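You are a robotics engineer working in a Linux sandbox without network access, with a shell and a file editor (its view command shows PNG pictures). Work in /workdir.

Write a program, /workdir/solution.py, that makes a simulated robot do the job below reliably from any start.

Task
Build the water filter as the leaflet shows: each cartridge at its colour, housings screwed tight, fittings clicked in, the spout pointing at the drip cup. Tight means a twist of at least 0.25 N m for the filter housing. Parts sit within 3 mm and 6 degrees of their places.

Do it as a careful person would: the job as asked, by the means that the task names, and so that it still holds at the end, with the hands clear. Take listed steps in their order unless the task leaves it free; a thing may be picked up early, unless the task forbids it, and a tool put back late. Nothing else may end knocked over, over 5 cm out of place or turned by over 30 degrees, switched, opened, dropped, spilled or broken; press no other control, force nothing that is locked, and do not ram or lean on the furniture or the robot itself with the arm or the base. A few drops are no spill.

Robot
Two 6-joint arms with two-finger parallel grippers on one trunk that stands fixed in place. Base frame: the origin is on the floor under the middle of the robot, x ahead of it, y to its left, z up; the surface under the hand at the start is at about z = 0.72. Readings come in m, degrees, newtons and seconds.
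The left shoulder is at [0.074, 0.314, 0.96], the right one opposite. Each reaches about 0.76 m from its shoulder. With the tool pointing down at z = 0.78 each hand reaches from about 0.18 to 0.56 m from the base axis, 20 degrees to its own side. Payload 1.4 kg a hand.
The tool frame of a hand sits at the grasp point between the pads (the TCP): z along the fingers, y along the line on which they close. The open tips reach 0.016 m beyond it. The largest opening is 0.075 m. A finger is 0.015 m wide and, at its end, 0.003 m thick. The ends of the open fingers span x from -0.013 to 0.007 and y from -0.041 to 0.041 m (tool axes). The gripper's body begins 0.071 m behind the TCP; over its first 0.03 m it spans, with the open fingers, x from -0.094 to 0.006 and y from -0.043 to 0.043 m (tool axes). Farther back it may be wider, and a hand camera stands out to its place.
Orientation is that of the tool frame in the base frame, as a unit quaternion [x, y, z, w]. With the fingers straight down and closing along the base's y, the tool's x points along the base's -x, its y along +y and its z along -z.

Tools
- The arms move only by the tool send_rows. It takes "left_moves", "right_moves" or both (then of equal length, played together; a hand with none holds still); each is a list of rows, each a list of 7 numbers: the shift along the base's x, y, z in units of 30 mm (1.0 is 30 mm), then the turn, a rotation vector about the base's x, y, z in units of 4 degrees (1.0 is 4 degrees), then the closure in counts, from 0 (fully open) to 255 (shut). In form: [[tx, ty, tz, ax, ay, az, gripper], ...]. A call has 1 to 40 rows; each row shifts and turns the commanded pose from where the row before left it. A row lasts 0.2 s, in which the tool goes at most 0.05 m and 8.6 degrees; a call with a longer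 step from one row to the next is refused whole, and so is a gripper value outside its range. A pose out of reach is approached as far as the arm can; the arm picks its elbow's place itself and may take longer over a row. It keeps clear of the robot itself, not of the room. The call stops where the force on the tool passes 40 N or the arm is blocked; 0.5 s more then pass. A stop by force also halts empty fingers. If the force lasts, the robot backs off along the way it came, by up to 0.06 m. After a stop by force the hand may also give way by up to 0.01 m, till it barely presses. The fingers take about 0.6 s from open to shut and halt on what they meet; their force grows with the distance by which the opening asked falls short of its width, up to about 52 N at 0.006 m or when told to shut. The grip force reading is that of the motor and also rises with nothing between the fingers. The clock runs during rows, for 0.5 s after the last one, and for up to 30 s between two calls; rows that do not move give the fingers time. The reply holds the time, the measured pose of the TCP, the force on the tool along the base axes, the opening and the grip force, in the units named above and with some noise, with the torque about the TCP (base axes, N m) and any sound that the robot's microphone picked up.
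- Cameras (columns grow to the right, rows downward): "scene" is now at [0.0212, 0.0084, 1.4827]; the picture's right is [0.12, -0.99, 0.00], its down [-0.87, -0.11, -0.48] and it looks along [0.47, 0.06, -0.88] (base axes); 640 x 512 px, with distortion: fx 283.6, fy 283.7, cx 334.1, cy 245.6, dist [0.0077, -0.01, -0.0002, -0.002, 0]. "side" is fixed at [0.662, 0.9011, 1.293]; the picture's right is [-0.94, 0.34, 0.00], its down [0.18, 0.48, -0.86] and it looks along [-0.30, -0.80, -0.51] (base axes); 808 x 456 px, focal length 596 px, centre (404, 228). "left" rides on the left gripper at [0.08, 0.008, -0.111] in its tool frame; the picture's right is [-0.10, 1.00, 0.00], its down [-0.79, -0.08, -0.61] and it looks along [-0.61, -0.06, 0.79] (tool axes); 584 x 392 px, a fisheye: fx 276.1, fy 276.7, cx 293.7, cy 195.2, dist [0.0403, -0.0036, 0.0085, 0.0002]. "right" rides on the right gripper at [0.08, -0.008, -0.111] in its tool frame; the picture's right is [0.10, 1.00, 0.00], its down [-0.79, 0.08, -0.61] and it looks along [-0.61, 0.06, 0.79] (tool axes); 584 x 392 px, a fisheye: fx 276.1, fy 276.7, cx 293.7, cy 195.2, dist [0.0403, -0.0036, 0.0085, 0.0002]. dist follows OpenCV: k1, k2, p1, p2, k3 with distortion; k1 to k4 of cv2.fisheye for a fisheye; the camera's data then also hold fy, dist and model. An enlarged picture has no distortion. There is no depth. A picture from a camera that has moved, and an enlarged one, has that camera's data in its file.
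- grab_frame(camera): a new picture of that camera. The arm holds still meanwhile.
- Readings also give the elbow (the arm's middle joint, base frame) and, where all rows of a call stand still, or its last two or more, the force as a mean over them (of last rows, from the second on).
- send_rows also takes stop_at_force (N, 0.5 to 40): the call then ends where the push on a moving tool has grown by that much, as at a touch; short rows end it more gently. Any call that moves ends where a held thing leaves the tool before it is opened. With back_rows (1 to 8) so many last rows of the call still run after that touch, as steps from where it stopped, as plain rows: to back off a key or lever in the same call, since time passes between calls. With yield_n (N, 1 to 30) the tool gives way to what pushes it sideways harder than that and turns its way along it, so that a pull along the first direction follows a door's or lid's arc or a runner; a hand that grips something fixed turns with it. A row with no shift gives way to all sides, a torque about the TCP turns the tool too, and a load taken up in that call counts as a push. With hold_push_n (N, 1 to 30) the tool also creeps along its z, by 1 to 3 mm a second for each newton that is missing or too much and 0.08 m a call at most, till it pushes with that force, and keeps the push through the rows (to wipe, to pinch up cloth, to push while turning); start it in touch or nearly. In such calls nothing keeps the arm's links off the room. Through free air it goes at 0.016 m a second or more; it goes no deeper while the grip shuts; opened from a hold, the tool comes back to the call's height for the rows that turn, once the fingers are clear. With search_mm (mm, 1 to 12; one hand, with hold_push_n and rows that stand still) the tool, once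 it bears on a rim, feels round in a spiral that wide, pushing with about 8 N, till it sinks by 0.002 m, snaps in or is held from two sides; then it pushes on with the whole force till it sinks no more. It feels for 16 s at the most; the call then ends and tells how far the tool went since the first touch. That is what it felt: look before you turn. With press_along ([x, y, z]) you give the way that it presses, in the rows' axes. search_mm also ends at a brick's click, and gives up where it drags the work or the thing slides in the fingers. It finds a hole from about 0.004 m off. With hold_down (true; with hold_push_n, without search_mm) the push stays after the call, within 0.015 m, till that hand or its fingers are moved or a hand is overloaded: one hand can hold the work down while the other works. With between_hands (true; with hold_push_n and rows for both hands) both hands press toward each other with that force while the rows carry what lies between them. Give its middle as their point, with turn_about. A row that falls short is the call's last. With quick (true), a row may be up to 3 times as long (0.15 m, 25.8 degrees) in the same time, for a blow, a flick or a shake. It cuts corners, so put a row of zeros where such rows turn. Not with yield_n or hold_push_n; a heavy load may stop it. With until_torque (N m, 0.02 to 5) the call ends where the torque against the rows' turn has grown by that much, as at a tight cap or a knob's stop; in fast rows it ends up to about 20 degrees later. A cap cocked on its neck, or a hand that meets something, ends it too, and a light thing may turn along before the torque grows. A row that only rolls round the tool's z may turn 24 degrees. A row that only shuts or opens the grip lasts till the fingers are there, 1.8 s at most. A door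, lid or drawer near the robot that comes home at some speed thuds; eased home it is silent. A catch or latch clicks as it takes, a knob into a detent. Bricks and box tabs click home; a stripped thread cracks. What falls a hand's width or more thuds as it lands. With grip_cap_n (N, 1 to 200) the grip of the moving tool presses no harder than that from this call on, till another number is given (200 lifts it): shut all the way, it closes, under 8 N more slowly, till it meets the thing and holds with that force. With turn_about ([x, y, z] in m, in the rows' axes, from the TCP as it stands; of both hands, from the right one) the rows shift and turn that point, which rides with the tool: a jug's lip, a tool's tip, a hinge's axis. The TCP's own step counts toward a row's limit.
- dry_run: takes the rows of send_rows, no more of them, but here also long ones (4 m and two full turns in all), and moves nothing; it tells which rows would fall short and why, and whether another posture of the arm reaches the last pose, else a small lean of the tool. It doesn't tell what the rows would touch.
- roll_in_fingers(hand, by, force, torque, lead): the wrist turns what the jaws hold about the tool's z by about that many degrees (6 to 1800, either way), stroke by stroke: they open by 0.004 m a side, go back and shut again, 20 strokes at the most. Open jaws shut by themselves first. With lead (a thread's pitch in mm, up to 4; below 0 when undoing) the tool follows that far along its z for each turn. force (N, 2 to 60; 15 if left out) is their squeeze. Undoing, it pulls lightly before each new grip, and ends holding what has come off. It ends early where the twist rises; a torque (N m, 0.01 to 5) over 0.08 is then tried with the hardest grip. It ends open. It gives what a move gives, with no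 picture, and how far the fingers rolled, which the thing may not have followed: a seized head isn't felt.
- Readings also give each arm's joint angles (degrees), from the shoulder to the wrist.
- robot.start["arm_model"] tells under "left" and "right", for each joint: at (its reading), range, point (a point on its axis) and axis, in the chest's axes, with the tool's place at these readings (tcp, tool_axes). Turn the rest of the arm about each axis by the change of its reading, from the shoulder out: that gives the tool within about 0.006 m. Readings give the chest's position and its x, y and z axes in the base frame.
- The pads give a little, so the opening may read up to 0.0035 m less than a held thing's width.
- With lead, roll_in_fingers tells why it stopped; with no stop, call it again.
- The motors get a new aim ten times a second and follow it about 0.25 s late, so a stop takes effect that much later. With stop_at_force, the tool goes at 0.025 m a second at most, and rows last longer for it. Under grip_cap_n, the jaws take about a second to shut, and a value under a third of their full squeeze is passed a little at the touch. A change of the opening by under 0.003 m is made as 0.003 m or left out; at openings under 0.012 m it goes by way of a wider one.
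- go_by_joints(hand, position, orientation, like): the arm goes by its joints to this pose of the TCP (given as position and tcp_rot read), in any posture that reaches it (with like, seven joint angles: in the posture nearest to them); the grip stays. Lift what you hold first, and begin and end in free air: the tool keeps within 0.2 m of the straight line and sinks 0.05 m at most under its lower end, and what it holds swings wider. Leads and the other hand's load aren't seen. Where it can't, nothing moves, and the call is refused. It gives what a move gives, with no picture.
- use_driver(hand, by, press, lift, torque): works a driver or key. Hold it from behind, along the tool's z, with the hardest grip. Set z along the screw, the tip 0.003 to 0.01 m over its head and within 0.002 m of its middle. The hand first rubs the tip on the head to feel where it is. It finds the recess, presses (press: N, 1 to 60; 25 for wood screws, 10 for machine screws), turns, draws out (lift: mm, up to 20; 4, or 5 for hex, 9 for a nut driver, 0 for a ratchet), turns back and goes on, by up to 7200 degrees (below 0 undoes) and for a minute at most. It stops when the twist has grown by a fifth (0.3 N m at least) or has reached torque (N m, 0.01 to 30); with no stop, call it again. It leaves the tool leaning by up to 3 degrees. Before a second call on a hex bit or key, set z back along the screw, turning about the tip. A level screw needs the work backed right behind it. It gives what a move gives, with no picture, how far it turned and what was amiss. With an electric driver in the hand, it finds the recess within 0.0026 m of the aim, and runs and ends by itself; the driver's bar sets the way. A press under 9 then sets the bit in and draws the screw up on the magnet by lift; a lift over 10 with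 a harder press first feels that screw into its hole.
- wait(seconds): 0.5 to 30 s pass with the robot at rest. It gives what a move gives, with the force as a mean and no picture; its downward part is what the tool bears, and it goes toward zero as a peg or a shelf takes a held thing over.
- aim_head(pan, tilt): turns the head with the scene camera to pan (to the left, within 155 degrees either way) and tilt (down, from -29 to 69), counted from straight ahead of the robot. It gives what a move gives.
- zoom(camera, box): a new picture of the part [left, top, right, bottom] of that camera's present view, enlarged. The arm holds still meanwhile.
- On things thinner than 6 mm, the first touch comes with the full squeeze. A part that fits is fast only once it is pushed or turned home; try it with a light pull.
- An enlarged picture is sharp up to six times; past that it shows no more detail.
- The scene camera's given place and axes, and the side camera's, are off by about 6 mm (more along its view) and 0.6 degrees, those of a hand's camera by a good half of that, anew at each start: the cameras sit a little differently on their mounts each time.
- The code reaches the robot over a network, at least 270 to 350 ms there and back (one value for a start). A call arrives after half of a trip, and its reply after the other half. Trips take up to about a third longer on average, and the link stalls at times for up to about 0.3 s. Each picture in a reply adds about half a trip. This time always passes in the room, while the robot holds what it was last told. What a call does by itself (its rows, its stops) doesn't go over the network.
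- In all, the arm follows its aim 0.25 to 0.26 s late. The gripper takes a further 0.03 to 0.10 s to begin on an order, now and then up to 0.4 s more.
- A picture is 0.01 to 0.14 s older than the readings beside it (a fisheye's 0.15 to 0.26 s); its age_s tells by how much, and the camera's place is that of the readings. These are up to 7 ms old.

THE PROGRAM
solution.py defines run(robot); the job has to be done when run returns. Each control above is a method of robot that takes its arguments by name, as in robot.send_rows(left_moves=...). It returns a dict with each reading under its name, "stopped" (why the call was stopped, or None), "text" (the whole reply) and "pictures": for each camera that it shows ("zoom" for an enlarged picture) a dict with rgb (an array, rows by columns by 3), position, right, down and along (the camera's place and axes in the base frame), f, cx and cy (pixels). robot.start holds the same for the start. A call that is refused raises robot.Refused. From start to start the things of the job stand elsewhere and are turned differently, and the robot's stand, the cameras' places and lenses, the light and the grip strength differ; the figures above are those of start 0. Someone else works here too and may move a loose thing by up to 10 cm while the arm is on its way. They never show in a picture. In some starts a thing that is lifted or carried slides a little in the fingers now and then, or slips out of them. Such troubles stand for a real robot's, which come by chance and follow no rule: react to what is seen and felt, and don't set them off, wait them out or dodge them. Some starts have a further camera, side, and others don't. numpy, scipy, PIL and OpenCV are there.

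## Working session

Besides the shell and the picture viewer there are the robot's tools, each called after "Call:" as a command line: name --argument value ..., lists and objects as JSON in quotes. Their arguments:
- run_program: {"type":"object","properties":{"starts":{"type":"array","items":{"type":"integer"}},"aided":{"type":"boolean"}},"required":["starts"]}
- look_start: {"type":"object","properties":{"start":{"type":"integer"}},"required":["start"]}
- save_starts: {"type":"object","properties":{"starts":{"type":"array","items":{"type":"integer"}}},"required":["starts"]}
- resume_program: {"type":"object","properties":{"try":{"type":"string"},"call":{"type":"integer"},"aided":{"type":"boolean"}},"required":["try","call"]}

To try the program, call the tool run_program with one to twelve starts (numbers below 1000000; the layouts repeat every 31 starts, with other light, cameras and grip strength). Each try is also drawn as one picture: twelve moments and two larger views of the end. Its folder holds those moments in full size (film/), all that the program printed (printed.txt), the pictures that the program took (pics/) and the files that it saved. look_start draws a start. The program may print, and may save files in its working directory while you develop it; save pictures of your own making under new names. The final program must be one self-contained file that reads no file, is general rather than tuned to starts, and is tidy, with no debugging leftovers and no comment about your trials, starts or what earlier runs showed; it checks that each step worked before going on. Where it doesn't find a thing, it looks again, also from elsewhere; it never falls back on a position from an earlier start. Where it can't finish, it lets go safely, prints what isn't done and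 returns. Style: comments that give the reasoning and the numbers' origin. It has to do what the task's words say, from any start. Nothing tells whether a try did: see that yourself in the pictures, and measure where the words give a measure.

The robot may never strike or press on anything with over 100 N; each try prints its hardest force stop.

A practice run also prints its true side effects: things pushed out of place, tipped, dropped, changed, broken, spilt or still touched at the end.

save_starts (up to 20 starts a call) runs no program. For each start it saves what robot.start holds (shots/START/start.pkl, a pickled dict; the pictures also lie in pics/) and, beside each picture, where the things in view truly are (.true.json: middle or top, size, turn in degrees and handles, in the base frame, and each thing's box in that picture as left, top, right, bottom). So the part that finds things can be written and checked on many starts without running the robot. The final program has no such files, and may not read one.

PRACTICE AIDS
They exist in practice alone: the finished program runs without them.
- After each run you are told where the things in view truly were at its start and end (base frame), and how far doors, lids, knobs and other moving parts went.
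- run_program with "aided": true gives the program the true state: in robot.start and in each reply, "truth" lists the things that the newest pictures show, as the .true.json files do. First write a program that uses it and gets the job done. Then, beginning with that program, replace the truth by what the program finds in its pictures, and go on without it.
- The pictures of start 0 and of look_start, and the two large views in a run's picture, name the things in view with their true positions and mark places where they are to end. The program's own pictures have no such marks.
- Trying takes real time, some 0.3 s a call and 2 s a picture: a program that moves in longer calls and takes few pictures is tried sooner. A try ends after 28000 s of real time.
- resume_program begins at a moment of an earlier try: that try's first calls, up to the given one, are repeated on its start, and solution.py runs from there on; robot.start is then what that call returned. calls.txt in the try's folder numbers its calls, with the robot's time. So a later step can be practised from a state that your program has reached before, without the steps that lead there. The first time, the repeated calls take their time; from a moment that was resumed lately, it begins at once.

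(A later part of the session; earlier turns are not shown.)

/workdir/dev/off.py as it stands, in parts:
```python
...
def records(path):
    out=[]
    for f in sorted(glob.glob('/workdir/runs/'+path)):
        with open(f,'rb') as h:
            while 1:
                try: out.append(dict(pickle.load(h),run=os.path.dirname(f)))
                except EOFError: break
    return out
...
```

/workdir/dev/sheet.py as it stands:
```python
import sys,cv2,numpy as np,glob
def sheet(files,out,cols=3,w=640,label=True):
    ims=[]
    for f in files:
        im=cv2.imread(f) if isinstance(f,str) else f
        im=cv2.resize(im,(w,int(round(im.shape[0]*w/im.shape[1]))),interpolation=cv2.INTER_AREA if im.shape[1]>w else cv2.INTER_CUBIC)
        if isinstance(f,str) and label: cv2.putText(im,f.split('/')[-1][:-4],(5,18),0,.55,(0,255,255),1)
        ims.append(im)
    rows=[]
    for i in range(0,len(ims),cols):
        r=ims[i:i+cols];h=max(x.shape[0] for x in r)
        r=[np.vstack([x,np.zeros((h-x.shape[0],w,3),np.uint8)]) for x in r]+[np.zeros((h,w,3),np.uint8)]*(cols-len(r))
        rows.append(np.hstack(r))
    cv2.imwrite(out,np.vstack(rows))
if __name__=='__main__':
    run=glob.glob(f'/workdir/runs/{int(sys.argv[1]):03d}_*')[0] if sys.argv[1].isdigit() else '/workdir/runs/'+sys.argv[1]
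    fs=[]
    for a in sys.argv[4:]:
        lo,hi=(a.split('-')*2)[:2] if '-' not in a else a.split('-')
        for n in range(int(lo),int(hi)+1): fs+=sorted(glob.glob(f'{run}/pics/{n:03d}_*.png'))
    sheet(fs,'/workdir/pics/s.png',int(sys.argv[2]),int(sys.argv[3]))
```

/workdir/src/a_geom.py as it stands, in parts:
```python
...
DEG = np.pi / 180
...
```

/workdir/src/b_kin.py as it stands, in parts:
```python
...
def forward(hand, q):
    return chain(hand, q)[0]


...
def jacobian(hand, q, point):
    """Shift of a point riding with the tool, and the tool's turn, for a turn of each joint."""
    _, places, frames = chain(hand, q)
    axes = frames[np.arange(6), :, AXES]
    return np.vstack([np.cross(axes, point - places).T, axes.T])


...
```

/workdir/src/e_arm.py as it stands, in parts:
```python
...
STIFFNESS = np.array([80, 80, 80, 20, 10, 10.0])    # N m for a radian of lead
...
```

```bash
cd /workdir && cat dev/off.py | head -40; cat > /tmp/t.py <<'E'
import sys;sys.path[:0]=['/workdir/dev']
from off import *
np.set_printoptions(precision=2,suppress=True,linewidth=200)
for s,a,b in ((19,197,205),(19,239,245),(23,206,229),(3,260,266)):
  print(s)
  for m in records(f'034_start{s}/moves.pkl'):
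    if a<=m['call']<=b and m['who'] in('exert','follow'):
        h=m['hand'];q=m['q'];T=forward(h,q);J=jacobian(h,q,T[:3,3])
        tau=J.T@np.r_[m['force'],m['torque']]
        print(m['call'],m['who'],'lead0',(m['aims'][-1]-m['q0'])/DEG,'lead',(m['aim']-q)/DEG,'tau/K',-tau/STIFFNESS/DEG,'sq',m['squeeze'])
E
python3 /tmp/t.py
```

```text
"offline: from off import *  -> names of solution.py; job=restore(None,'013_start0/ck_cal.pkl')"
import sys;sys.path[:0]=['/workdir/dev']
exec(compile(open('/workdir/solution.py').read(),'solution.py','exec'),globals())
from sheet import sheet
def note(*w):
    w=list(w)
    if len(w)>2 and isinstance(w[1],Fit):
        f=w[1];w[1:3]=['sup %.2f n %d sh %.2f'%(f.support,f.count,f.share),difference(f.T,w[2])/U6]
    print(*w)

import json
def records(path):
    out=[]
    for f in sorted(glob.glob('/workdir/runs/'+path)):
        with open(f,'rb') as h:
            while 1:
                try: out.append(dict(pickle.load(h),run=os.path.dirname(f)))
                except EOFError: break
    return out
_js={}
def view_of(r):
    if r['run'] not in _js: _js[r['run']]=[(f,json.load(open(f))) for f in glob.glob(r['run']+'/pics/*zoom.json')]
    f,j=min(_js[r['run']],key=lambda x:norm(np.subtract(x[1]['position'],r['key'][0]))*100+norm(np.subtract(x[1]['along'],r['key'][1]))*10+abs(x[1]['f']-r['key'][2])*.01)
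    v=View(dict(j,rgb=cv2.imread(f[:-4]+'png')[...,::-1].copy()),r['viewT']);v.free=np.kron(np.unpackbits(r['free'])[:292*292].reshape(292,292),np.ones((2,2),np.uint8))
    v.covers=[(KINDS_BY_NAME[k].shape,T,1.5*MM) for k,T in r['covers'] if k in KINDS_BY_NAME];return v
19
197 follow lead0 [ 18.64   0.83   0.39  -0.82 -79.94 165.4 ] lead [ 0.05 -0.01  0.02 -0.08  0.   -0.16] tau/K [-0.3   0.43  0.46  1.28 -1.24 -0.93] sq 21.7
199 exert lead0 [-0.62  0.02  0.13 -0.35 -1.68  3.44] lead [-0.49  0.09 -0.01 -0.27 -1.3   2.75] tau/K [-0.54 -0.21  0.16 -0.02 -1.11  2.59] sq 34.6
200 exert lead0 [-0.62  0.02  0.13 -0.35 -1.68  3.43] lead [-0.7   0.03  0.04 -0.32 -1.3   2.9 ] tau/K [-0.36 -0.37 -0.55 -1.93  0.5   3.17] sq 34.2
201 exert lead0 [-0.62  0.02  0.13 -0.35 -1.68  3.41] lead [-0.74 -0.03  0.12 -0.39 -1.28  2.96] tau/K [-0.13 -0.4  -0.72 -2.3   0.87  3.07] sq 34.6
202 exert lead0 [-0.62  0.02  0.13 -0.35 -1.67  3.39] lead [-0.7  -0.    0.11 -0.36 -1.37  3.07] tau/K [-0.72 -0.22  0.   -0.43 -0.48  2.61] sq 33.7
203 exert lead0 [-0.62  0.02  0.13 -0.35 -1.67  3.38] lead [-0.81  0.14 -0.26  0.07 -1.06  2.97] tau/K [-0.51 -0.55 -0.58 -1.85  0.07  2.99] sq 34.2
204 exert lead0 [-0.62  0.02  0.13 -0.35 -1.68  3.35] lead [-0.75  0.01  0.02 -0.27 -1.27  2.98] tau/K [-0.21 -0.62 -1.04 -3.06  0.42  3.4 ] sq 33.5
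19
239 follow lead0 [ 11.62   4.56  -6.84   8.44 -58.34 147.62] lead [ 0.05  0.01  0.02  0.01 -0.02 -0.12] tau/K [ 0.15 -0.29 -0.24 -0.43  0.45 -0.58] sq 23.0
241 exert lead0 [-0.59  0.07  0.09 -0.22 -1.02  3.89] lead [-0.37  0.19 -0.21  0.23 -0.87  3.12] tau/K [-0.39 -0.26 -0.59 -1.23 -0.51  1.99] sq 34.7
242 exert lead0 [-0.59  0.07  0.09 -0.22 -1.04  3.89] lead [-0.59  0.32 -0.38  0.38 -0.84  3.05] tau/K [-0.65 -0.27 -0.84 -2.23 -0.83  1.53] sq 34.8
243 exert lead0 [-0.59  0.07  0.09 -0.22 -1.07  3.89] lead [-0.6   0.15 -0.06  0.03 -0.98  3.51] tau/K [-0.26  0.23 -0.22 -0.38  0.47  3.13] sq 34.5
244 exert lead0 [-0.59  0.07  0.09 -0.22 -1.08  3.89] lead [-0.57  0.27 -0.29  0.21 -1.07  3.43] tau/K [-0.37 -0.2  -0.48 -0.61  0.35  2.96] sq 35.3
23
206 follow lead0 [ 19.58   0.78  -0.42   0.37 -80.53 166.6 ] lead [ 0.05 -0.01  0.02 -0.07 -0.01 -0.07] tau/K [-0.18  0.03 -0.02  0.17 -0.47 -0.45] sq 23.0
208 exert lead0 [-0.43 -0.25  0.06 -0.15 -1.84  3.65] lead [-0.17 -0.26  0.07 -0.23 -1.68  3.32] tau/K [-0.1  -0.2   0.02 -0.51 -0.21  2.94] sq 34.9
209 exert lead0 [-0.43 -0.25  0.06 -0.15 -1.83  3.64] lead [-0.55 -0.19 -0.15  0.06 -1.4   3.35] tau/K [-0.63 -0.27  0.22  0.09 -1.3   3.04] sq 34.8
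210 exert lead0 [-0.43 -0.25  0.06 -0.15 -1.83  3.62] lead [-0.55 -0.21 -0.14  0.12 -1.43  3.34] tau/K [-0.36  0.12  0.19 -0.27  0.16  2.72] sq 35.3
211 exert lead0 [-0.43 -0.25  0.06 -0.15 -1.84  3.6 ] lead [-0.46 -0.25  0.05 -0.16 -1.76  3.49] tau/K [-0.08 -0.07  0.23 -0.07  0.51  3.15] sq 35.1
212 exert lead0 [-0.43 -0.25  0.06 -0.15 -1.84  3.6 ] lead [-0.52 -0.25  0.   -0.12 -1.54  3.3 ] tau/K [-0.67 -0.15 -0.04 -0.52 -1.32  2.6 ] sq 35.0
213 exert lead0 [-0.43 -0.25  0.06 -0.15 -1.84  3.59] lead [-0.45 -0.27  0.05 -0.16 -1.73  3.38] tau/K [-0.42 -0.2   0.02 -0.52 -0.46  3.03] sq 34.7
216 follow lead0 [ -18.71   10.43  -17.92   24.05   76.59 -140.97] lead [-0.26  1.05 -1.08  0.96  0.62 -0.41] tau/K [-1.01 -0.65 -1.69 -5.01 -1.49 -1.88] sq 0.0
221 follow lead0 [ 19.39   1.29  -1.29   1.28 -80.63 166.43] lead [-0.01 -0.02  0.03  0.02  0.02 -0.1 ] tau/K [-0.43 -0.19 -0.63 -2.06 -1.3  -1.18] sq 22.7
223 exert lead0 [-0.43 -0.25  0.06 -0.15 -1.21  3.54] lead [-0.32 -0.05 -0.25  0.25 -0.93  2.83] tau/K [-0.47  0.15 -0.51 -1.35 -0.93  1.46] sq 34.7
224 exert lead0 [-0.43 -0.25  0.06 -0.15 -1.23  3.55] lead [-0.44 -0.17 -0.07  0.13 -1.12  3.05] tau/K [-0.14  0.19 -0.05  0.58  0.3   2.86] sq 35.7
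225 exert lead0 [-0.43 -0.25  0.06 -0.15 -1.25  3.55] lead [-0.47 -0.19 -0.02 -0.05 -1.14  3.47] tau/K [0.16 0.69 0.81 2.22 0.75 3.36] sq 34.6
226 exert lead0 [-0.43 -0.25  0.06 -0.15 -1.26  3.56] lead [-0.47 -0.2  -0.02 -0.03 -1.16  3.37] tau/K [-0.46  0.29  0.1   0.69 -0.52  3.06] sq 35.1
227 exert lead0 [-0.43 -0.25  0.06 -0.15 -1.26  3.56] lead [-0.45 -0.22  0.04 -0.06 -1.18  3.34] tau/K [-0.23  0.52  0.81  2.74 -0.14  3.56] sq 35.3
228 exert lead0 [-0.43 -0.25  0.06 -0.15 -1.27  3.56] lead [-0.49 -0.12 -0.14  0.12 -1.06  3.16] tau/K [-0.65  0.18  0.09  0.41 -1.2   2.4 ] sq 35.3
3
260 follow lead0 [ 21.06   5.85  -8.72  12.54 -79.2  155.99] lead [-0.01  0.01 -0.04  0.04 -0.   -0.  ] tau/K [-0.13 -0.25  0.04 -0.09 -0.54 -0.45] sq 23.7
262 exert lead0 [-0.54 -0.32  0.03  0.01 -2.23  3.61] lead [-0.42 -0.16 -0.18  0.31 -1.61  2.83] tau/K [-0.49  0.45  0.34  1.   -0.44  2.48] sq 40.9
263 exert lead0 [-0.54 -0.32  0.03  0.01 -2.25  3.62] lead [-0.64 -0.21 -0.18  0.37 -1.76  2.93] tau/K [-0.71 -0.03 -0.05  0.51 -0.59  2.84] sq 41.2
264 exert lead0 [-0.54 -0.32  0.03  0.01 -2.27  3.63] lead [-0.62 -0.24 -0.1   0.21 -1.96  3.23] tau/K [-0.76  0.25  0.24  1.04 -1.66  3.01] sq 41.2
265 exert lead0 [-0.54 -0.32  0.03  0.01 -2.28  3.63] lead [-0.58 -0.29 -0.07  0.19 -2.1   3.3 ] tau/K [-0.72  0.17  0.2   0.81 -1.73  2.87] sq 41.2
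```

```bash
cd /workdir && cat > /tmp/t.py <<'E'
import sys;sys.path[:0]=['/workdir/dev']
from off import *
np.set_printoptions(precision=2,suppress=True,linewidth=200)
for s in (0,19,23,15):
  M=[m for m in records(f'034_start{s}/moves.pkl') if not m['stop']]
  for h in ('left','right'):
   for who in (('follow',),('shake',),('exert',)):
    L=[];Ta=[];R=[]
    for m in M:
      if m['hand']==h and m['who'] in who and (not m['held'] or who[0]=='exert'):
        q=m['q'];T=forward(h,q);J=jacobian(h,q,T[:3,3]);L.append((m['aim']-q));Ta.append(-J.T@np.r_[m['force'],m['torque']])
        R.append(np.r_[m['force'],m['torque']]+np.linalg.solve(J.T,STIFFNESS*L[-1]))
    if len(L)<6: continue
    L=np.array(L);Ta=np.array(Ta);K=[np.polyfit(L[:,j],Ta[:,j],1) for j in range(6)]
    print(s,h,who[0],len(L),'K',np.array([k[0] for k in K]).round(),'res',np.array([np.std(Ta[:,j]-np.polyval(K[j],L[:,j])) for j in range(6)]),'wres',np.std(R,0))
E
python3 /tmp/t.py
```

```text
0 left follow 20 K [ 19. -56. 159. -27.  -4.   5.] res [0.61 0.77 1.73 1.89 0.22 0.21] wres [4.06 2.74 2.39 1.18 2.23 0.46]
0 left shake 7 K [-34. -31.  26. -17.  24.  -2.] res [0.23 0.16 0.2  0.1  0.08 0.02] wres [2.73 2.06 0.55 0.45 0.69 0.34]
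0 right follow 26 K [ 38.  18. 142. -31.   0.  11.] res [0.56 1.15 1.37 1.37 0.18 0.19] wres [5.66 3.27 2.74 1.39 1.76 0.8 ]
0 right shake 24 K [-62.  -2.  93.  30.  25. -14.] res [0.5  0.66 1.28 0.95 0.16 0.17] wres [4.7  1.69 0.99 0.33 0.66 0.23]
0 right exert 7 K [-59.  80.  81.  11.  11.  11.] res [0.26 0.31 0.46 0.2  0.11 0.03] wres [2.6  0.8  1.44 0.74 0.62 0.77]
19 left follow 36 K [ 82. -34. 141. -50. -10.  22.] res [0.75 0.67 1.21 1.31 0.25 0.2 ] wres [4.49 4.72 2.16 1.5  2.09 1.56]
19 left shake 21 K [-64. -45. 160. -55. -11.  -3.] res [0.51 0.56 1.04 0.89 0.11 0.18] wres [2.45 2.91 1.02 0.46 0.47 0.33]
19 left exert 14 K [-4. 29. 56.  1. -7.  6.] res [0.26 0.45 0.46 0.39 0.1  0.09] wres [2.17 1.6  0.51 0.43 0.58 0.33]
19 right follow 19 K [ 42. -21. 137. -11.  -3.  17.] res [0.46 0.83 1.19 1.32 0.22 0.19] wres [3.41 3.01 1.92 1.25 1.37 0.57]
23 left follow 21 K [ 47. -42. 141.  15.  -8.  16.] res [0.41 0.61 1.21 1.4  0.27 0.21] wres [5.63 4.83 3.71 1.89 2.08 0.42]
23 left shake 8 K [-39.  -5. 129.  13. -11. -12.] res [0.22 0.54 0.6  0.33 0.12 0.04] wres [1.39 1.61 1.05 0.18 0.26 0.35]
23 right follow 35 K [ 78. -36. 142. -31. -13.  17.] res [0.92 0.62 1.27 1.4  0.21 0.21] wres [4.33 3.32 2.67 1.16 1.95 1.37]
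23 right shake 19 K [-55. -45.  16. -41. -14.  28.] res [0.51 0.71 1.48 1.07 0.11 0.18] wres [5.53 1.87 1.5  0.37 0.95 0.62]
23 right exert 17 K [ 82.  20.  68. -33.  -3.  14.] res [0.36 0.38 0.55 0.44 0.13 0.06] wres [2.88 1.44 0.98 0.34 0.79 0.49]
15 left follow 53 K [103. -33. 141. -62.  -7.  23.] res [0.92 0.77 1.53 1.52 0.21 0.23] wres [6.67 3.89 2.57 1.14 2.56 1.83]
15 left shake 42 K [-169.  -31.   50.  -10.   -7.   18.] res [0.57 0.72 1.36 1.04 0.11 0.16] wres [4.22 3.15 1.48 0.4  0.8  0.54]
15 left exert 52 K [ 46.  88.  26. -18.  -9.  12.] res [0.34 0.39 0.59 0.49 0.12 0.08] wres [2.2  1.47 0.88 0.25 0.51 0.41]
15 right follow 19 K [ 79. -20. 152.  13.  -6.   3.] res [0.66 0.65 1.49 1.47 0.26 0.16] wres [4.77 4.76 3.71 1.27 1.73 0.8 ]
```

```bash
cd /workdir && cat > /tmp/t.py <<'E'
import sys;sys.path[:0]=['/workdir/dev']
from off import *
from scipy.optimize import least_squares
np.set_printoptions(precision=2,suppress=True,linewidth=200)
M=[m for s in (0,19,23,15,3,16) for m in records(f'034_start{s}/moves.pkl') if not m['stop']]
def prep(M):
    J=np.array([jacobian(m['hand'],m['q'],forward(m['hand'],m['q'])[:3,3]) for m in M]);L=np.array([m['aim']-m['q'] for m in M]);W=-np.array([np.r_[m['force'],m['torque']] for m in M]);return J,L,W
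J,L,W=prep([m for m in M if m['who']=='follow' and not m['held'] and m['squeeze']<1])
print(len(L),'std',W.std(0))
def pred(p,J,L):
    K=p[:6];lam=np.repeat(p[6:8]**2,3);tau=(K*L)
    return np.linalg.solve(J@J.transpose(0,2,1)+np.diag(lam),(J@tau[...,None]))[...,0]
sc=np.repeat([.7,.05],3)
r=least_squares(lambda p:((pred(p,J,L)-W)/sc).ravel(),np.r_[STIFFNESS,.03,1.],loss='soft_l1');print(r.x,(pred(r.x,J,L)-W).std(0))
def pred2(p,J,L):
    tau=p[:6]*L;w=np.linalg.solve(J.transpose(0,2,1),tau[...,None])[...,0];return w*np.repeat([1,p[6]],3)
r=least_squares(lambda p:((pred2(p,J,L)-W)/sc).ravel(),np.r_[STIFFNESS,.3],loss='soft_l1');print(r.x,(pred2(r.x,J,L)-W).std(0))
def pred3(p,J,L):
    tau=p[:6]*L;Jv=J[:,:3];F=np.linalg.solve(Jv@Jv.transpose(0,2,1),Jv@tau[...,None])[...,0]
    tau2=p[6:12]*L;Jw=J[:,3:];Mm=np.linalg.solve(Jw@Jw.transpose(0,2,1),Jw@tau2[...,None])[...,0];return np.c_[F,Mm]
r=least_squares(lambda p:((pred3(p,J,L)-W)/sc).ravel(),np.r_[STIFFNESS,STIFFNESS],loss='soft_l1');print(r.x,(pred3(r.x,J,L)-W).std(0))
E
python3 /tmp/t.py
```

```text
324 std [5.17 3.74 2.7  0.07 0.09 0.07]
[ 67.44  69.66 331.49  65.35  51.86  72.24   0.27   2.69] [3.97 2.87 2.13 0.05 0.07 0.05]
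[25.03 57.3  38.35  2.14 26.89  9.96  0.03] [3.54 2.48 1.73 0.07 0.09 0.07]
[ 59.6   34.82 198.92  13.31  -9.08  15.89   0.14  -0.85   1.85  17.61   7.35  11.04] [3.99 2.85 2.22 0.05 0.06 0.05]
```

```bash
cd /workdir && grep -h REPLY runs/034_start*/notes.txt | cut -d' ' -f3- | sed -E 's/[0-9.]+/N/g' | cut -c1-330 | sort | uniq -c | sort -rn | head -14; ./n 034_start15 225 420 'land|base|REPLY|housing [01]' | awk '{printf "%s | ", $0} NR%3==0{print ""}' | cut -c1-260 | head -30
```

```text
     23 REPLY stopped in row N (left hand): the torque grew by the amount asked; the commanded pose is now the measured one {"left joints allow a turn about the tool's z of": [N, -N]}
     13 REPLY None {'right hand out of reach, approached as far as the arm can': 'row N (row N: joint N at its end (N is at the shoulder); short by N m and N degrees)', "right joints allow a turn about the tool's z of": [N, -N]}
      7 REPLY None {"right joints allow a turn about the tool's z of": [N, -N], 'heard': 'snap', 'stops so far': N}
      4 REPLY stopped in row N (right hand): the torque grew by the amount asked; the commanded pose is now the measured one {"right joints allow a turn about the tool's z of": [N, -N]}
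      4 REPLY stopped in row N (right hand): the arm was blocked; the commanded pose is now the measured one {"right joints allow a turn about the tool's z of": [N, -N], 'heard': 'snap', 'stops so far': N}
      3 REPLY stopped in row N (right hand): the arm was blocked; the commanded pose is now the measured one {"right joints allow a turn about the tool's z of": [N, -N], 'stops so far': N}
      2 REPLY None {"right joints allow a turn about the tool's z of": [N, -N], 'heard': 'snap'}
      1 REPLY stopped in row N (left hand): the held thing left the tool; the commanded pose is now the measured one {"left joints allow a turn about the tool's z of": [N, -N]}
      1 REPLY None {'left hand out of reach, approached as far as the arm can': "row N (row N: the arm would meet the robot's body; short by N m and N degrees)", "left joints allow a turn about the tool's z of": [N, N]}
      1 REPLY None {"right joints allow a turn about the tool's z of": [N, -N], 'heard': 'thud'}
#225 twist 0.19 146.43 [-3.2 2.5 0.3] [-0.3 -0.8 0.2] | #226 twist 0.15 146.3 [-2.9 4 0] [-0.4 -0.7 0.2] | #227 twist 0.18 145.98 [-3.4 3.1 -0.7] [-0.4 -0.8 0.2] | 
#228 twist 0.21 145.54 [-3.3 2.5 0.3] [-0.4 -0.7 0.2] | #229 twist 0.29 145.13 [-1 0.8 0.1] [-0.3 -0.5 0.3] | #234 seated housing 1.12 156 [1.1 -0.4 1.6] [0.4 -0.4] 0.0 | 
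#234 TROUBLE advance it is not screwed down tight | #234 STROKE 1.16 left [40 57.9 -92.2] | #238 housing 1.10 n 158 [-0.4 -1 -0.2 0.4 -0.3 0] [1 -0.3 1.4] | 
#242 stroke 0.53 0.05 stopped in row 3  [-2.5 -7.5 -1.5] | #244 twist 0.13 146.64 [-4.2 2.9 -0.1] [-0.4 -0.8 0.1] | #248 housing 1.11 n 153 [0.1 0.3 -0.6 0.4 -0.4 0] [0.7 -0.2 0.9] | 
#252 stroke 0.58 -0.02 stopped in row 3  [-2.5 -6.4 2.5] | #254 twist 0.09 146.95 [-2.4 1.2 0.7] [-0.3 -0.6 0.1] | #258 housing 1.05 n 153 [0.1 0.1 -0.1 0.5 -0.4 0] [0.7 -0.1 0.8] | 
#262 stroke 1.01 0.01 stopped in row 3  [-1.4 -6.4 0.8] | #264 twist 0.09 146.46 [-3.2 1.9 0.2] [-0.3 -0.7 0.1] | #269 seated housing 1.15 157 [1.1 -0.3 1.7] [0.4 -0.4] 0.0 | 
#269 TROUBLE advance it is not screwed down tight | #269 STROKE 1.15 left [40 52.8 -92.2] | #273 housing 1.12 n 157 [-0.4 -0.9 -0.3 0.4 -0.4 0] [0.9 -0.3 1.4] | 
#277 stroke 2.13 0.06 stopped in row 3  [-1.7 -6.4 2.3] | #279 twist 0.01 140.11 [-1.5 0.6 -0.1] [-0.3 -0.7 0] | #283 housing 1.05 n 152 [0.2 0.2 -0.5 0.5 -0.4 0] [0.6 -0.2 0.9] | 
#287 stroke 0.97 -0.03 stopped in row 3  [-2.8 -6.1 -0.5] | #289 twist 0.06 141.34 [-4.1 3.6 -0.6] [-0.4 -0.7 0.1] | #293 housing 1.08 n 152 [0.1 0.1 -0.1 0.5 -0.4 0] [0.5 -0.1 0.7] | 
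#297 stroke 3.64 0.1 stopped in row 3  [-2.2 -7.3 1.7] | #299 twist 0.01 138.65 [-1.3 1.8 0.6] [-0.4 -0.7 0] | #304 seated housing 1.15 155 [0.9 -0.4 1.5] [0.5 -0.5] 0.0 | 
#304 TROUBLE advance it is not screwed down tight | #304 STROKE 1.21 left [30 47.8 -92.2] | #308 housing 0.99 n 153 [-0.6 -0.9 0.5 0.4 -0.7 0] [0.9 -0.5 2] | 
#312 stroke 1.45 0.01 stopped in row 3  [-2.6 -6.2 3.1] | #314 twist 0.3 135.64 [-3.4 1 0.7] [-0.3 -0.7 0.3] | #315 twist 0.29 135.24 [-1.4 1 -0.4] [-0.4 -0.6 0.3] | 
#316 twist 0.3 135.08 [-1.5 0.2 -0.2] [-0.5 -0.7 0.3] | #317 twist 0.29 134.96 [-1.5 0.4 0.8] [-0.4 -0.6 0.3] | #318 twist 0.28 134.89 [0.7 0.8 0] [-0.5 -0.6 0.3] | 
#319 twist 0.21 134.44 [-5.5 4.6 0.7] [-0.4 -0.6 0.2] | #323 housing 1.09 n 156 [0.1 0.1 -0.6 0.4 -0.4 0] [0.8 -0.4 1.4] | #327 stroke 1.12 -0.08 stopped in row 3  [-2.7 -6.9 1.9] | 
#329 twist 0.23 136.41 [-2.2 1.7 -0.4] [-0.4 -0.6 0.2] | #330 twist 0.35 136.25 [1.5 -0.2 0.6] [-0.4 -0.6 0.3] | #331 twist 0.32 135.98 [-0.3 1.3 0.3] [-0.4 -0.6 0.3] | 
#332 twist 0.37 135.87 [2.6 -0.9 -0.1] [-0.4 -0.4 0.4] | #333 twist 0.33 135.72 [-1.4 0.7 -0.8] [-0.4 -0.6 0.3] | #334 twist 0.33 135.6 [-1.2 1.4 1.1] [-0.4 -0.5 0.3] | 
#338 housing 1.13 n 157 [0 0.1 -0.1 0.3 -0.4 0] [0.7 -0.4 1.2] | #342 stroke 1.2 0.03 stopped in row 2  [-2.7 -6.6 0.4] | #344 twist 0.26 136.18 [-3.4 1.9 -0.2] [-0.4 -0.7 0.3] | 
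#345 twist 0.31 136.09 [0 -0.2 0.1] [-0.4 -0.6 0.3] | #346 twist 0.37 136.0 [-1 0.7 0] [-0.4 -0.5 0.4] | #347 twist 0.32 135.89 [-0.8 1.2 0.5] [-0.4 -0.6 0.3] | 
#348 twist 0.38 135.66 [-0.5 1.2 -0.6] [-0.3 -0.3 0.4] | #349 twist 0.32 135.56 [-0.6 0.9 -0.3] [-0.3 -0.6 0.3] | #354 seated housing 1.04 152 [0.7 -0.3 1.3] [0.5 -0.5] 0.0 | 
#354 TROUBLE advance it is not screwed down tight | #354 STROKE 1.15 left [40 57.9 -92.1] | #358 housing 1.11 n 157 [-0.4 -1 0.2 0.5 -0.3 0] [1 -0.3 1.5] | 
#362 stroke 0.56 -0.03 stopped in row 3  [-3 -7.2 0.8] | #364 twist 0.09 147.0 [-3 1.9 0.5] [-0.3 -0.6 0.1] | #368 housing 1.06 n 153 [0.2 0.2 -0.7 0.3 -0.3 0] [0.8 -0.2 0.8] | 
#372 stroke 0.77 -0.03 stopped in row 2  [-2.1 -7.6 -0.5] | #374 twist 0.33 146.77 [1.1 -0.3 -0.1] [-0.2 -0.4 0.3] | #375 twist 0.36 146.32 [-5.3 3.8 1.5] [-0.2 -0.5 0.4] | 
#376 twist 0.24 146.28 [-3.8 2.8 -0.4] [-0.3 -0.6 0.3] | #377 twist 0.15 146.22 [0.3 0.5 0] [-0.4 -0.6 0.1] | #381 housing 1.06 n 153 [0 0.1 0 0.5 -0.4 0] [0.7 -0.2 0.8] | 
#385 stroke 1.23 -0.14 stopped in row 3  [-1.8 -7.1 1.6] | #387 twist 0.22 146.24 [-4.6 2.1 -0.3] [-0.3 -0.5 0.2] | #388 twist 0.23 146.16 [-3.8 3 -0.3] [-0.3 -0.7 0.2] | 
#389 twist 0.34 145.94 [-0.4 1.7 0.3] [-0.2 -0.3 0.3] | #390 twist 0.27 145.7 [-6.3 3.8 0.3] [-0.3 -0.7 0.3] | #391 twist 0.22 145.63 [0 0.6 0.3] [-0.4 -0.5 0.2] | 
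#392 twist 0.33 145.54 [-0.2 1.3 0.4] [-0.2 -0.2 0.3] | #397 seated housing 1.15 157 [1.1 -0.3 1.6] [0.4 -0.3] 0.0 | #397 TROUBLE advance it is not screwed down tight | 
#397 STROKE 1.24 left [30 47.9 -82.2] | #401 housing 1.06 n 152 [-0.5 -0.8 0 0.4 -0.5 0] [0.8 -0.4 1.6] | #405 stroke 0.95 -0.01 stopped in row 3  [-2.3 -6.9 4] | 
#407 twist 0.43 135.99 [1.3 -0.5 0.6] [-0.1 -0.2 0.4] | #408 twist 0.22 135.58 [-0.9 1.1 1.5] [-0.4 -0.7 0.2] | #409 twist 0.41 135.36 [-2.3 0.8 0.1] [-0.3 -0.4 0.4] | 
#410 twist 0.43 135.16 [-0.6 1.6 0.1] [-0.3 -0.2 0.4] | #415 seated housing 0.94 152 [1.6 -1 4.1] [0.7 -1.5] 0.01 | #417 seated housing 1.08 152 [0.3 -0.4 0.8] [0.3 0.2] -0.0 | 
#417 CHECKPOINT <lambda> cpu 119 | #418 END cpu 119 | 
```

```bash
cd /workdir && ./n 034_start9 136 215 'land|base|REPLY' | head -60
```

```text
#140 loose 0.97 n 96 [-0.2 0.3 0.2 -0.3 0 0] 0.95
#140 PLAN knob 1.89 right 11 35 True [0.5  0.06 0.75]
#143 loose 0.90 n 90 [-0.8 -1.2 -0.3 0.2 0 -0.2] 1.0
#146 grip 26.4 43.3 [1.2 0.1 0.1 -0.1 0.1 -0.2]
#148 held 0.91 n 67 [1.1 0.6 -0.4 0.6 0 0.2]
#152 held 0.97 n 63 [4.2 0.3 -0.7 -0.1 2.3 0]
#154 held 0.86 n 57 [0.8 0.1 0.5 0.6 -3.3 0]
#155 at [-3.6 3.4 13.4] [1.3 -1.3] [-0.9 -0.4 -0.1]
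#156 at [-2.4 2.3 13.3] [1.2 -1.5] [1.7 3.3 0.6]
#157 at [-0.3 0.2 13.3] [1.6 -1.5] [0.2 1.9 0.7]
#158 at [1.2 -3.1 12.9] [1.5 -1.6] [-1.6 -2.6 0.9]
#160 held 0.86 n 64 [-1 0 -0.5 0.3 3.5 0.1]
#165 held 0.87 n 54 [-0.1 -0.1 0.2 0.2 -1.2 0]
#166 at [-2.4 1.7 13.5] [1.1 -1] [-3.7 -5.1 1.8]
#167 at [-1.4 -0.2 12.8] [0.8 -0.8] [-2.3 -3 1.6]
#168 at [-0.1 0.9 12.8] [0.9 -1] [-4.3 -5.6 2]
#169 at [-0.9 1.2 12.8] [1 -1.1] [0.5 1.3 1]
#171 held 0.98 n 61 [-0.8 0.1 0.1 -0.1 2.4 0.1]
#173 held 0.96 n 57 [0.9 0 0.4 0.2 -2.5 0]
#174 at [-4.1 4.2 13.3] [1.2 -1.4] [-1.1 -0.8 0.5]
#175 at [-2 1.2 13] [1.6 -1.5] [-0.3 -1 0.5]
#176 at [-0.6 -0.9 13.3] [1.6 -1.7] [-0.8 -0.9 0.3]
#177 at [2.7 -1.6 13.1] [1.1 -1.1] [-2.3 -3.5 1.7]
#178 TROUBLE advance it does not go in
#179 held 0.85 n 55 [-3.9 -0.3 0.1 -0.4 0.9 0]
#183 held 0.98 n 66 [0 0 1.1 0.4 0 0.2]
#188 loose 0.96 n 89 [-0.9 0.2 -0.1 0.4 0 -0.4] 1.0
#188 PLAN knob 1.84 right 11 35 True [0.5  0.06 0.75]
#191 loose 0.94 n 90 [0 -0.4 -0.5 0.3 0 0] 1.0
#195 grip 26.4 43.2 [0 -0.2 -0.3 0 0 0.2]
#197 held 0.93 n 67 [0 0 -0.1 0.7 0 0.1]
#201 held 0.95 n 64 [4.3 0.3 -0.5 0.1 0.7 0]
#204 held 0.98 n 58 [-0.2 0 0.1 0.5 -0.4 0]
#205 at [-3.5 1.1 12.9] [1.1 -1.1] [-0.1 -1 0.4]
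#206 at [-2.5 3.4 13.1] [1.5 -1.4] [1.1 1 -0.8]
#207 at [1.7 -1.9 12.7] [1 -1.2] [-1.9 -2.2 0.9]
#208 at [1.1 0.1 13.1] [0.8 -0.9] [0.8 0 0.5]
#210 held 0.86 n 65 [-1.1 -0.2 -0.2 0.4 1.5 -0.1]
#215 held 0.94 n 53 [0.5 0.1 0.1 0.2 -0.2 0]
```

```bash
cd /workdir && for s in 0 1 2 11 12 13; do echo "== $s"; grep -E "CHECKPOINT install (knob|inlet|spout)|seated (knob|inlet|spout)| push | pull |heard|PLAN (knob|inlet|spout)" runs/034_start$s/notes.txt | sed -E 's/\{.*(heard[^,}]*).*/\1/; s/; the commanded pose is now the measured one//; s/ [0-9]+s / /; s/CHECKPOINT install/>>/; s/cpu.*//; s/stopped in row//' | grep -v -E "push (8|14) .*\]  None| REPLY" | cut -c1-120; done
```

```text
== 0
#123 >> inlet nipple -112 
#123 PLAN inlet nipple 2.31 right 35 35 False [ 0.28 -0.13  0.73]
#145 PLAN inlet nipple 0.92 right 16 35 False [ 0.26 -0.19  0.73]
#161 PLAN inlet nipple 2.39 right 12 35 True [0.43 0.2  0.75]
#186 push 20 [ 2.6  2.8 -1.9] snap  10 (right hand): the arm was blocked
#190 seated inlet nipple 0.87 70 [0.97 0.19 1.  ] [ 3.67 -1.95] 0.07
#190 >> knob 112 
#190 PLAN knob 0.55 right 14 0 False [ 0.26 -0.22  0.73]
#209 PLAN knob 1.02 right 12 0 True [ 0.42 -0.02  0.75]
#229 push 20 [ 1.2  0.6 -4.8] snap  9 (right hand): the arm was blocked
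#233 seated knob 1.0 53 [ 1.83 -1.4  -0.63] [ 2.38 -1.03] 0.02
#233 >> spout 45 
#233 PLAN spout 1.09 right 216 0 True [0.42 0.04 0.76]
#255 push 20 [-3.5 -2.8 19.6] snap None
#259 seated spout 0.9 199 [-3.09  0.16  1.68] [ 0.24 -0.57] 1.1
== 1
#125 >> inlet nipple -112 
#125 PLAN inlet nipple 1.06 right 37 34 False [ 0.26 -0.11  0.73]
#142 PLAN inlet nipple 1.33 right 12 35 True [0.38 0.19 0.75]
#163 push 20 [ 0.4 -0.3  0.6]   9 (right hand): the arm was blocked
#166 pull 2.3
#170 seated inlet nipple 0.95 73 [ 2.77 -1.36  0.69] [-3.56  1.72] 0.05
#170 >> knob 112 
#170 PLAN knob 0.49 right 2 18 False [ 0.26 -0.12  0.73]
#179 PLAN knob 1.34 right 19 20 False [ 0.26 -0.06  0.73]
#195 PLAN knob 1.33 right 12 3 True [ 0.36 -0.04  0.75]
#215 push 20 [-0.2  1.4 14.2] snap None
#219 seated knob 0.99 71 [-0.5   0.02  0.22] [ 0.71 -0.11] 0.0
#219 >> spout 45 
#219 PLAN spout 1.16 right 312 0 True [0.36 0.03 0.76]
#240 push 14 [ 3.   0.4 14.6] snap None
#244 seated spout 1.09 184 [-0.68 -0.03  0.1 ] [-0.49 -0.18] 1.25
== 2
#149 >> inlet nipple -112 
#149 PLAN inlet nipple 0.76 right 36 33 False [ 0.25 -0.23  0.73]
#166 PLAN inlet nipple 1.61 right 12 32 True [0.42 0.14 0.75]
#189 push 20 [-3.2 -6.1 21.5]  None
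#191 push 26 [ 1.3  1.8 -1.3] snap  9 (right hand): the arm was blocked
#195 seated inlet nipple 0.96 54 [ 0.8  -1.61  0.16] [-0.44  0.31] 0.0
#195 >> knob 112 
#195 PLAN knob 2.47 right 12 35 True [ 0.4  -0.09  0.75]
#217 push 20 [-0.6 -0.1 10.7] snap None
#221 seated knob 0.92 51 [ 4.81 -2.35 -0.92] [-1.71  1.4 ] 0.02
#223 seated knob 0.94 66 [ 4.19  0.69 -7.71] [0.48 0.07] -0.0
#225 seated knob 0.85 60 [ 0.96  0.16 -8.07] [-0.57 -0.09] -0.0
#225 >> spout 45 
#225 PLAN spout 1.21 right 168 0 True [ 0.4  -0.02  0.76]
#251 push 20 [-0.5 -1.1 17.1] snap None
#255 seated spout 1.06 181 [ 2.51  0.24 -2.14] [-4.87 -0.35] 0.08
== 11
#118 >> inlet nipple -112 
#118 PLAN inlet nipple 0.56 right 15 0 False [ 0.26 -0.21  0.73]
#135 PLAN inlet nipple 1.0 right 12 0 True [0.41 0.13 0.75]
#155 push 20 [-3.3 -4.6 19.8] snap None
#159 seated inlet nipple 1.0 52 [ 1.02 -3.67 -0.56] [ 0.08 -0.91] 0.0
#161 seated inlet nipple 0.78 77 [ 2.61 -1.2  -5.43] [ 1.14 -0.03] 0.0
#161 >> knob 112 
#161 PLAN knob 2.84 right 12 1 True [ 0.41 -0.09  0.75]
#171 PLAN knob 3.12 right 12 1 True [ 0.41 -0.09  0.75]
#174 PLAN knob 0.64 right 37 3 False [ 0.26 -0.16  0.73]
#191 PLAN knob 1.56 right 12 4 True [ 0.41 -0.09  0.75]
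#203 PLAN knob 1.38 right 11 4 True [ 0.41 -0.09  0.75]
#214 PLAN knob 1.63 right 11 4 True [ 0.41 -0.09  0.75]
== 12
#153 >> knob 112 
#153 PLAN knob 0.75 right 37 4 False [ 0.54 -0.2   0.73]
#166 PLAN knob 0.92 right 36 32 False [ 0.26 -0.4   0.73]
#182 PLAN knob 2.22 right 11 35 True [0.54 0.1  0.75]
#205 push 14 [-5.5 -5.7 13.1] snap None
#209 seated knob 0.82 57 [ 0.13  3.85 -0.68] [ 0.77 -0.13] 0.0
#211 seated knob 0.92 64 [-2.65  2.13 -4.82] [-1.95  1.48] 0.03
#211 >> inlet nipple -112 
#211 PLAN inlet nipple 0.78 right 37 2 False [ 0.27 -0.2   0.73]
#227 PLAN inlet nipple 1.29 right 12 2 True [ 0.55 -0.13  0.75]
#258 push 20 [ 0.4  0.3 -0.2]   9 (right hand): the arm was blocked
#261 pull 6.13
#271 PLAN inlet nipple 2.05 right 12 2 True [ 0.55 -0.13  0.75]
#291 push 20 [ 1.6  0.2 -0.2] snap  9 (right hand): the arm was blocked
#295 seated inlet nipple 1.0 54 [-0.2   0.37 -0.05] [-0.57  1.25] 0.01
#295 >> spout 45 
#295 PLAN spout 0.93 right 270 0 False [ 0.36 -0.31  0.74]
#313 PLAN spout 2.64 right 342 0 True [0.54 0.03 0.76]
== 13
#126 >> inlet nipple -112 
#126 PLAN inlet nipple 0.62 right 36 0 False [ 0.54 -0.39  0.73]
#144 PLAN inlet nipple 1.8 right 12 1 True [0.35 0.08 0.75]
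#166 push 20 [0.5 0.1 0.3]   9 (right hand): the arm was blocked
#169 pull 2.43
#173 seated inlet nipple 0.97 75 [ 0.67 -0.66  0.99] [-2.21  1.06] 0.02
#173 >> knob 112 
#173 PLAN knob 0.45 right 15 0 False [ 0.5  -0.24  0.73]
#190 PLAN knob 1.39 right 12 0 True [ 0.38 -0.15  0.75]
#210 push 20 [-0.3  0.6 14.1] snap None
#214 seated knob 0.98 52 [ 2.88 -1.9  -0.33] [-1.43  0.46] 0.01
#214 >> spout 45 
#214 PLAN spout 1.36 right 168 0 True [ 0.37 -0.08  0.76]
#233 push 14 [ 2.3 -0.1 13.6] snap None
#237 seated spout 1.0 183 [ 1.32  0.04 -1.  ] [-3.54 -0.16] -1.42
```

```bash
cd /workdir && cat dev/fits.py; python3 dev/fits.py 034_start9 3 500 148 152 154 160 165 201
```

```text
import sys,glob;sys.path[:0]=['/workdir/dev']
from sheet import *
run=sorted(glob.glob('/workdir/runs/'+sys.argv[1]+'*'))[0];fs=sorted(glob.glob(run+'/fits/*.jpg'))
sel=[f for f in fs if any(int(a.split('-')[0])<=int(f[-8:-4])<=int(a.split('-')[-1]) for a in sys.argv[4:])] if len(sys.argv)>4 else fs
sheet(sel,'/workdir/pics/s.png',int(sys.argv[2]),int(sys.argv[3]))
```

View /workdir/pics/s.png

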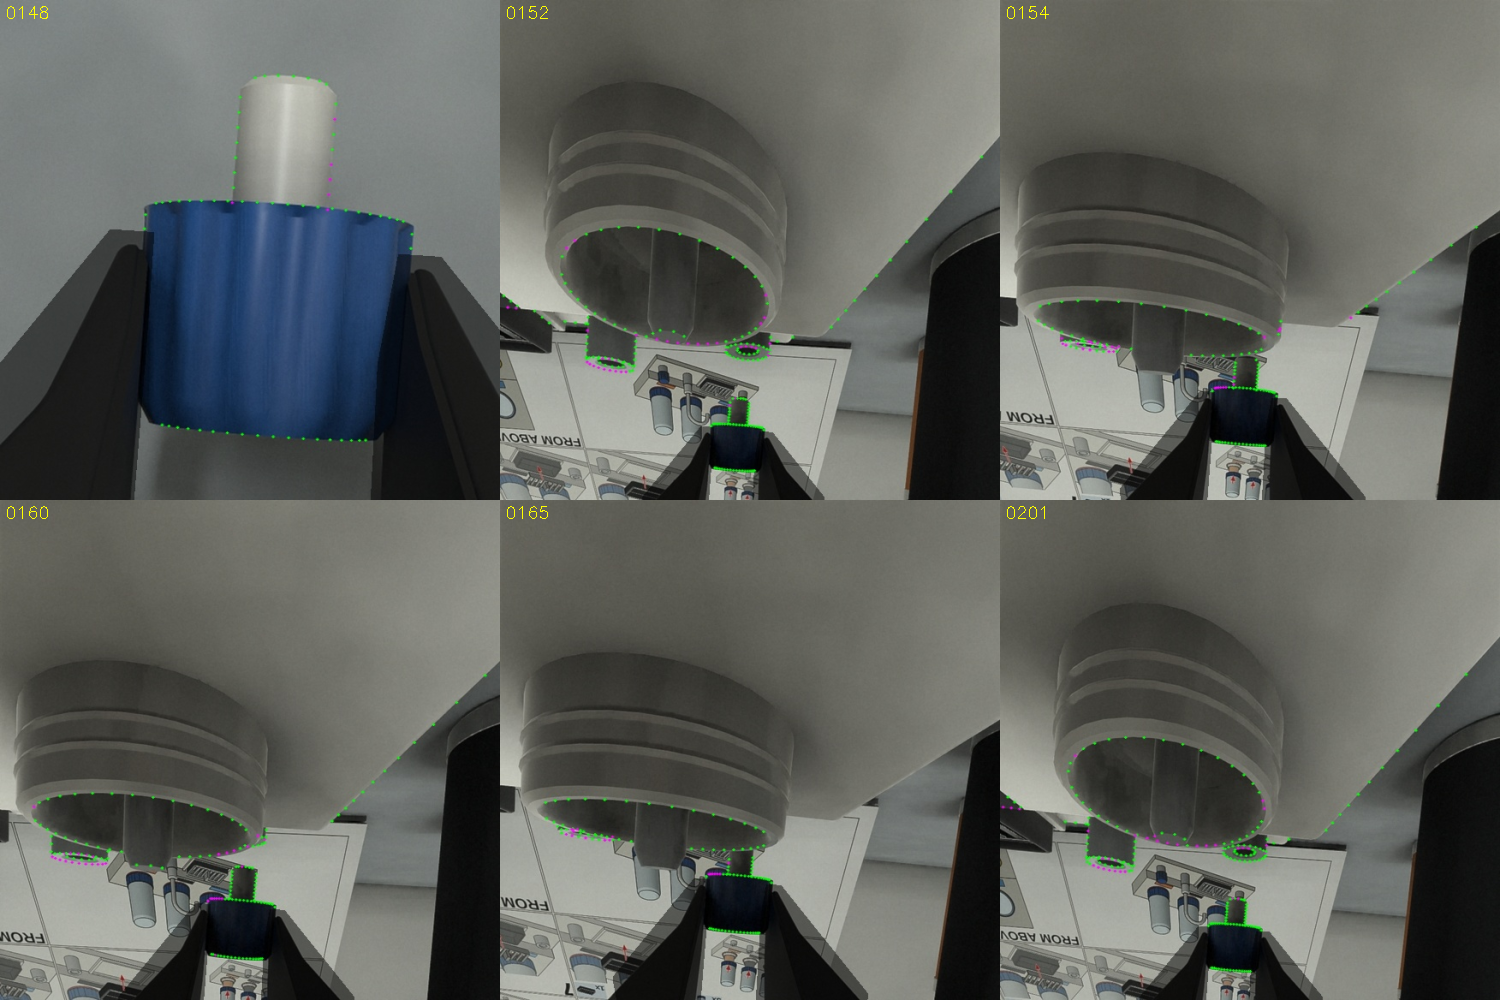

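```bash
cd /workdir && ./n 034_start11 161 222 'land' | cut -c1-130; ./n 034_start11 280 290 'land' | cut -c1-200;  grep -h "out of reach" runs/034_start13/notes.txt runs/034_start11/notes.txt | grep REPLY | head -3 | cut -c1-260
```

```text
#161 base 0.91 n 153 [0.4 3 -0.7 0.1 0.3 0.1]
#161 seated inlet nipple 0.78 77 [2.6 -1.2 -5.4] [1.1 0] 0.0
#161 CHECKPOINT install knob 112 cpu 117
#161 PLAN knob 2.84 right 12 1 True [ 0.41 -0.09  0.75]
#166 loose 0.83 n 93 [-1.6 0.1 0.1 1 -0.1 2.9] 1.0
#170 TROUBLE advance something is in the fingers' way
#171 PLAN knob 3.12 right 12 1 True [ 0.41 -0.09  0.75]
#174 loose 0.97 n 69 [21.7 -0.8 2.1 0.4 -0.6 -2.5] 1.0
#174 TROUBLE advance seen from close by, that grip has no room
#174 stops knob 192 4.83 11 193
#174 PLAN knob 0.64 right 37 3 False [ 0.26 -0.16  0.73]
#179 loose 0.94 n 89 [-0.3 0 1.2 -0.2 0 0] 0.44
#182 grip 35.2 44.6 [0.1 -0.2 -0.2 0 0.2 -0.1]
#184 held 0.98 n 66 [2.4 -0.6 -0.8 -0.4 0.1 -0.1]
#186 held 0.98 n 66 [0.1 0 0 0 0 -0.1]
#191 loose 0.92 n 88 [3.9 1.9 1.4 0.2 0 0.3] 1.0
#191 PLAN knob 1.56 right 12 4 True [ 0.41 -0.09  0.75]
#195 loose 0.88 n 93 [0.7 -0.4 -0.3 1 0.3 -0.2] 1.0
#202 TROUBLE advance something is in the fingers' way
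#203 PLAN knob 1.38 right 11 4 True [ 0.41 -0.09  0.75]
#206 loose 0.84 n 89 [10.4 9.9 0.4 0.7 0 -0.2] 1.0
#213 TROUBLE advance something is in the fingers' way
#214 REPLY None {"right joints allow a turn about the tool's z of": [30.0, -210.0], 'heard': 'thud'}
#214 PLAN knob 1.63 right 11 4 True [ 0.41 -0.09  0.75]
#217 loose 0.00 n 28 [5.5 -9.6 0 -0.1 -0.2 1.3] 0.0
#217 TROUBLE advance it is not where it was
#286 REPLY None {'right hand out of reach, approached as far as the arm can': 'row 6 (row 6: joint 4 at its end (1 is at the shoulder); shor
#287 TROUBLE advance the pose is out of reach
#288 REPLY None {'right hand out of reach, approached as far as the arm can': 'row 2 (row 2: joint 4 at its end (1 is at the shoulder); shor
#289 TROUBLE advance the pose is out of reach
#290 REPLY None {'right hand out of reach, approached as far as the arm can': 'row 2 (row 2: joint 4 at its end (1 is at the shoulder); shor
#103 214s REPLY None {'left hand out of reach, approached as far as the arm can': "row 6 (row 6: the arm would meet the robot's body; short by 0.006 m and 0.0 degrees)", "left joints allow a turn about the tool's z of": [160.0, 0.0]}
#286 578s REPLY None {'right hand out of reach, approached as far as the arm can': 'row 6 (row 6: joint 4 at its end (1 is at the shoulder); short by 0.025 m and 3.0 degrees)', "right joints allow a turn about the tool's z of": [30.0, -80.0]}
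#288 581s REPLY None {'right hand out of reach, approached as far as the arm can': 'row 2 (row 2: joint 4 at its end (1 is at the shoulder); short by 0.013 m and 5.0 degrees)', "right joints allow a turn about the tool's z of": [30.0, -70.0]}
```

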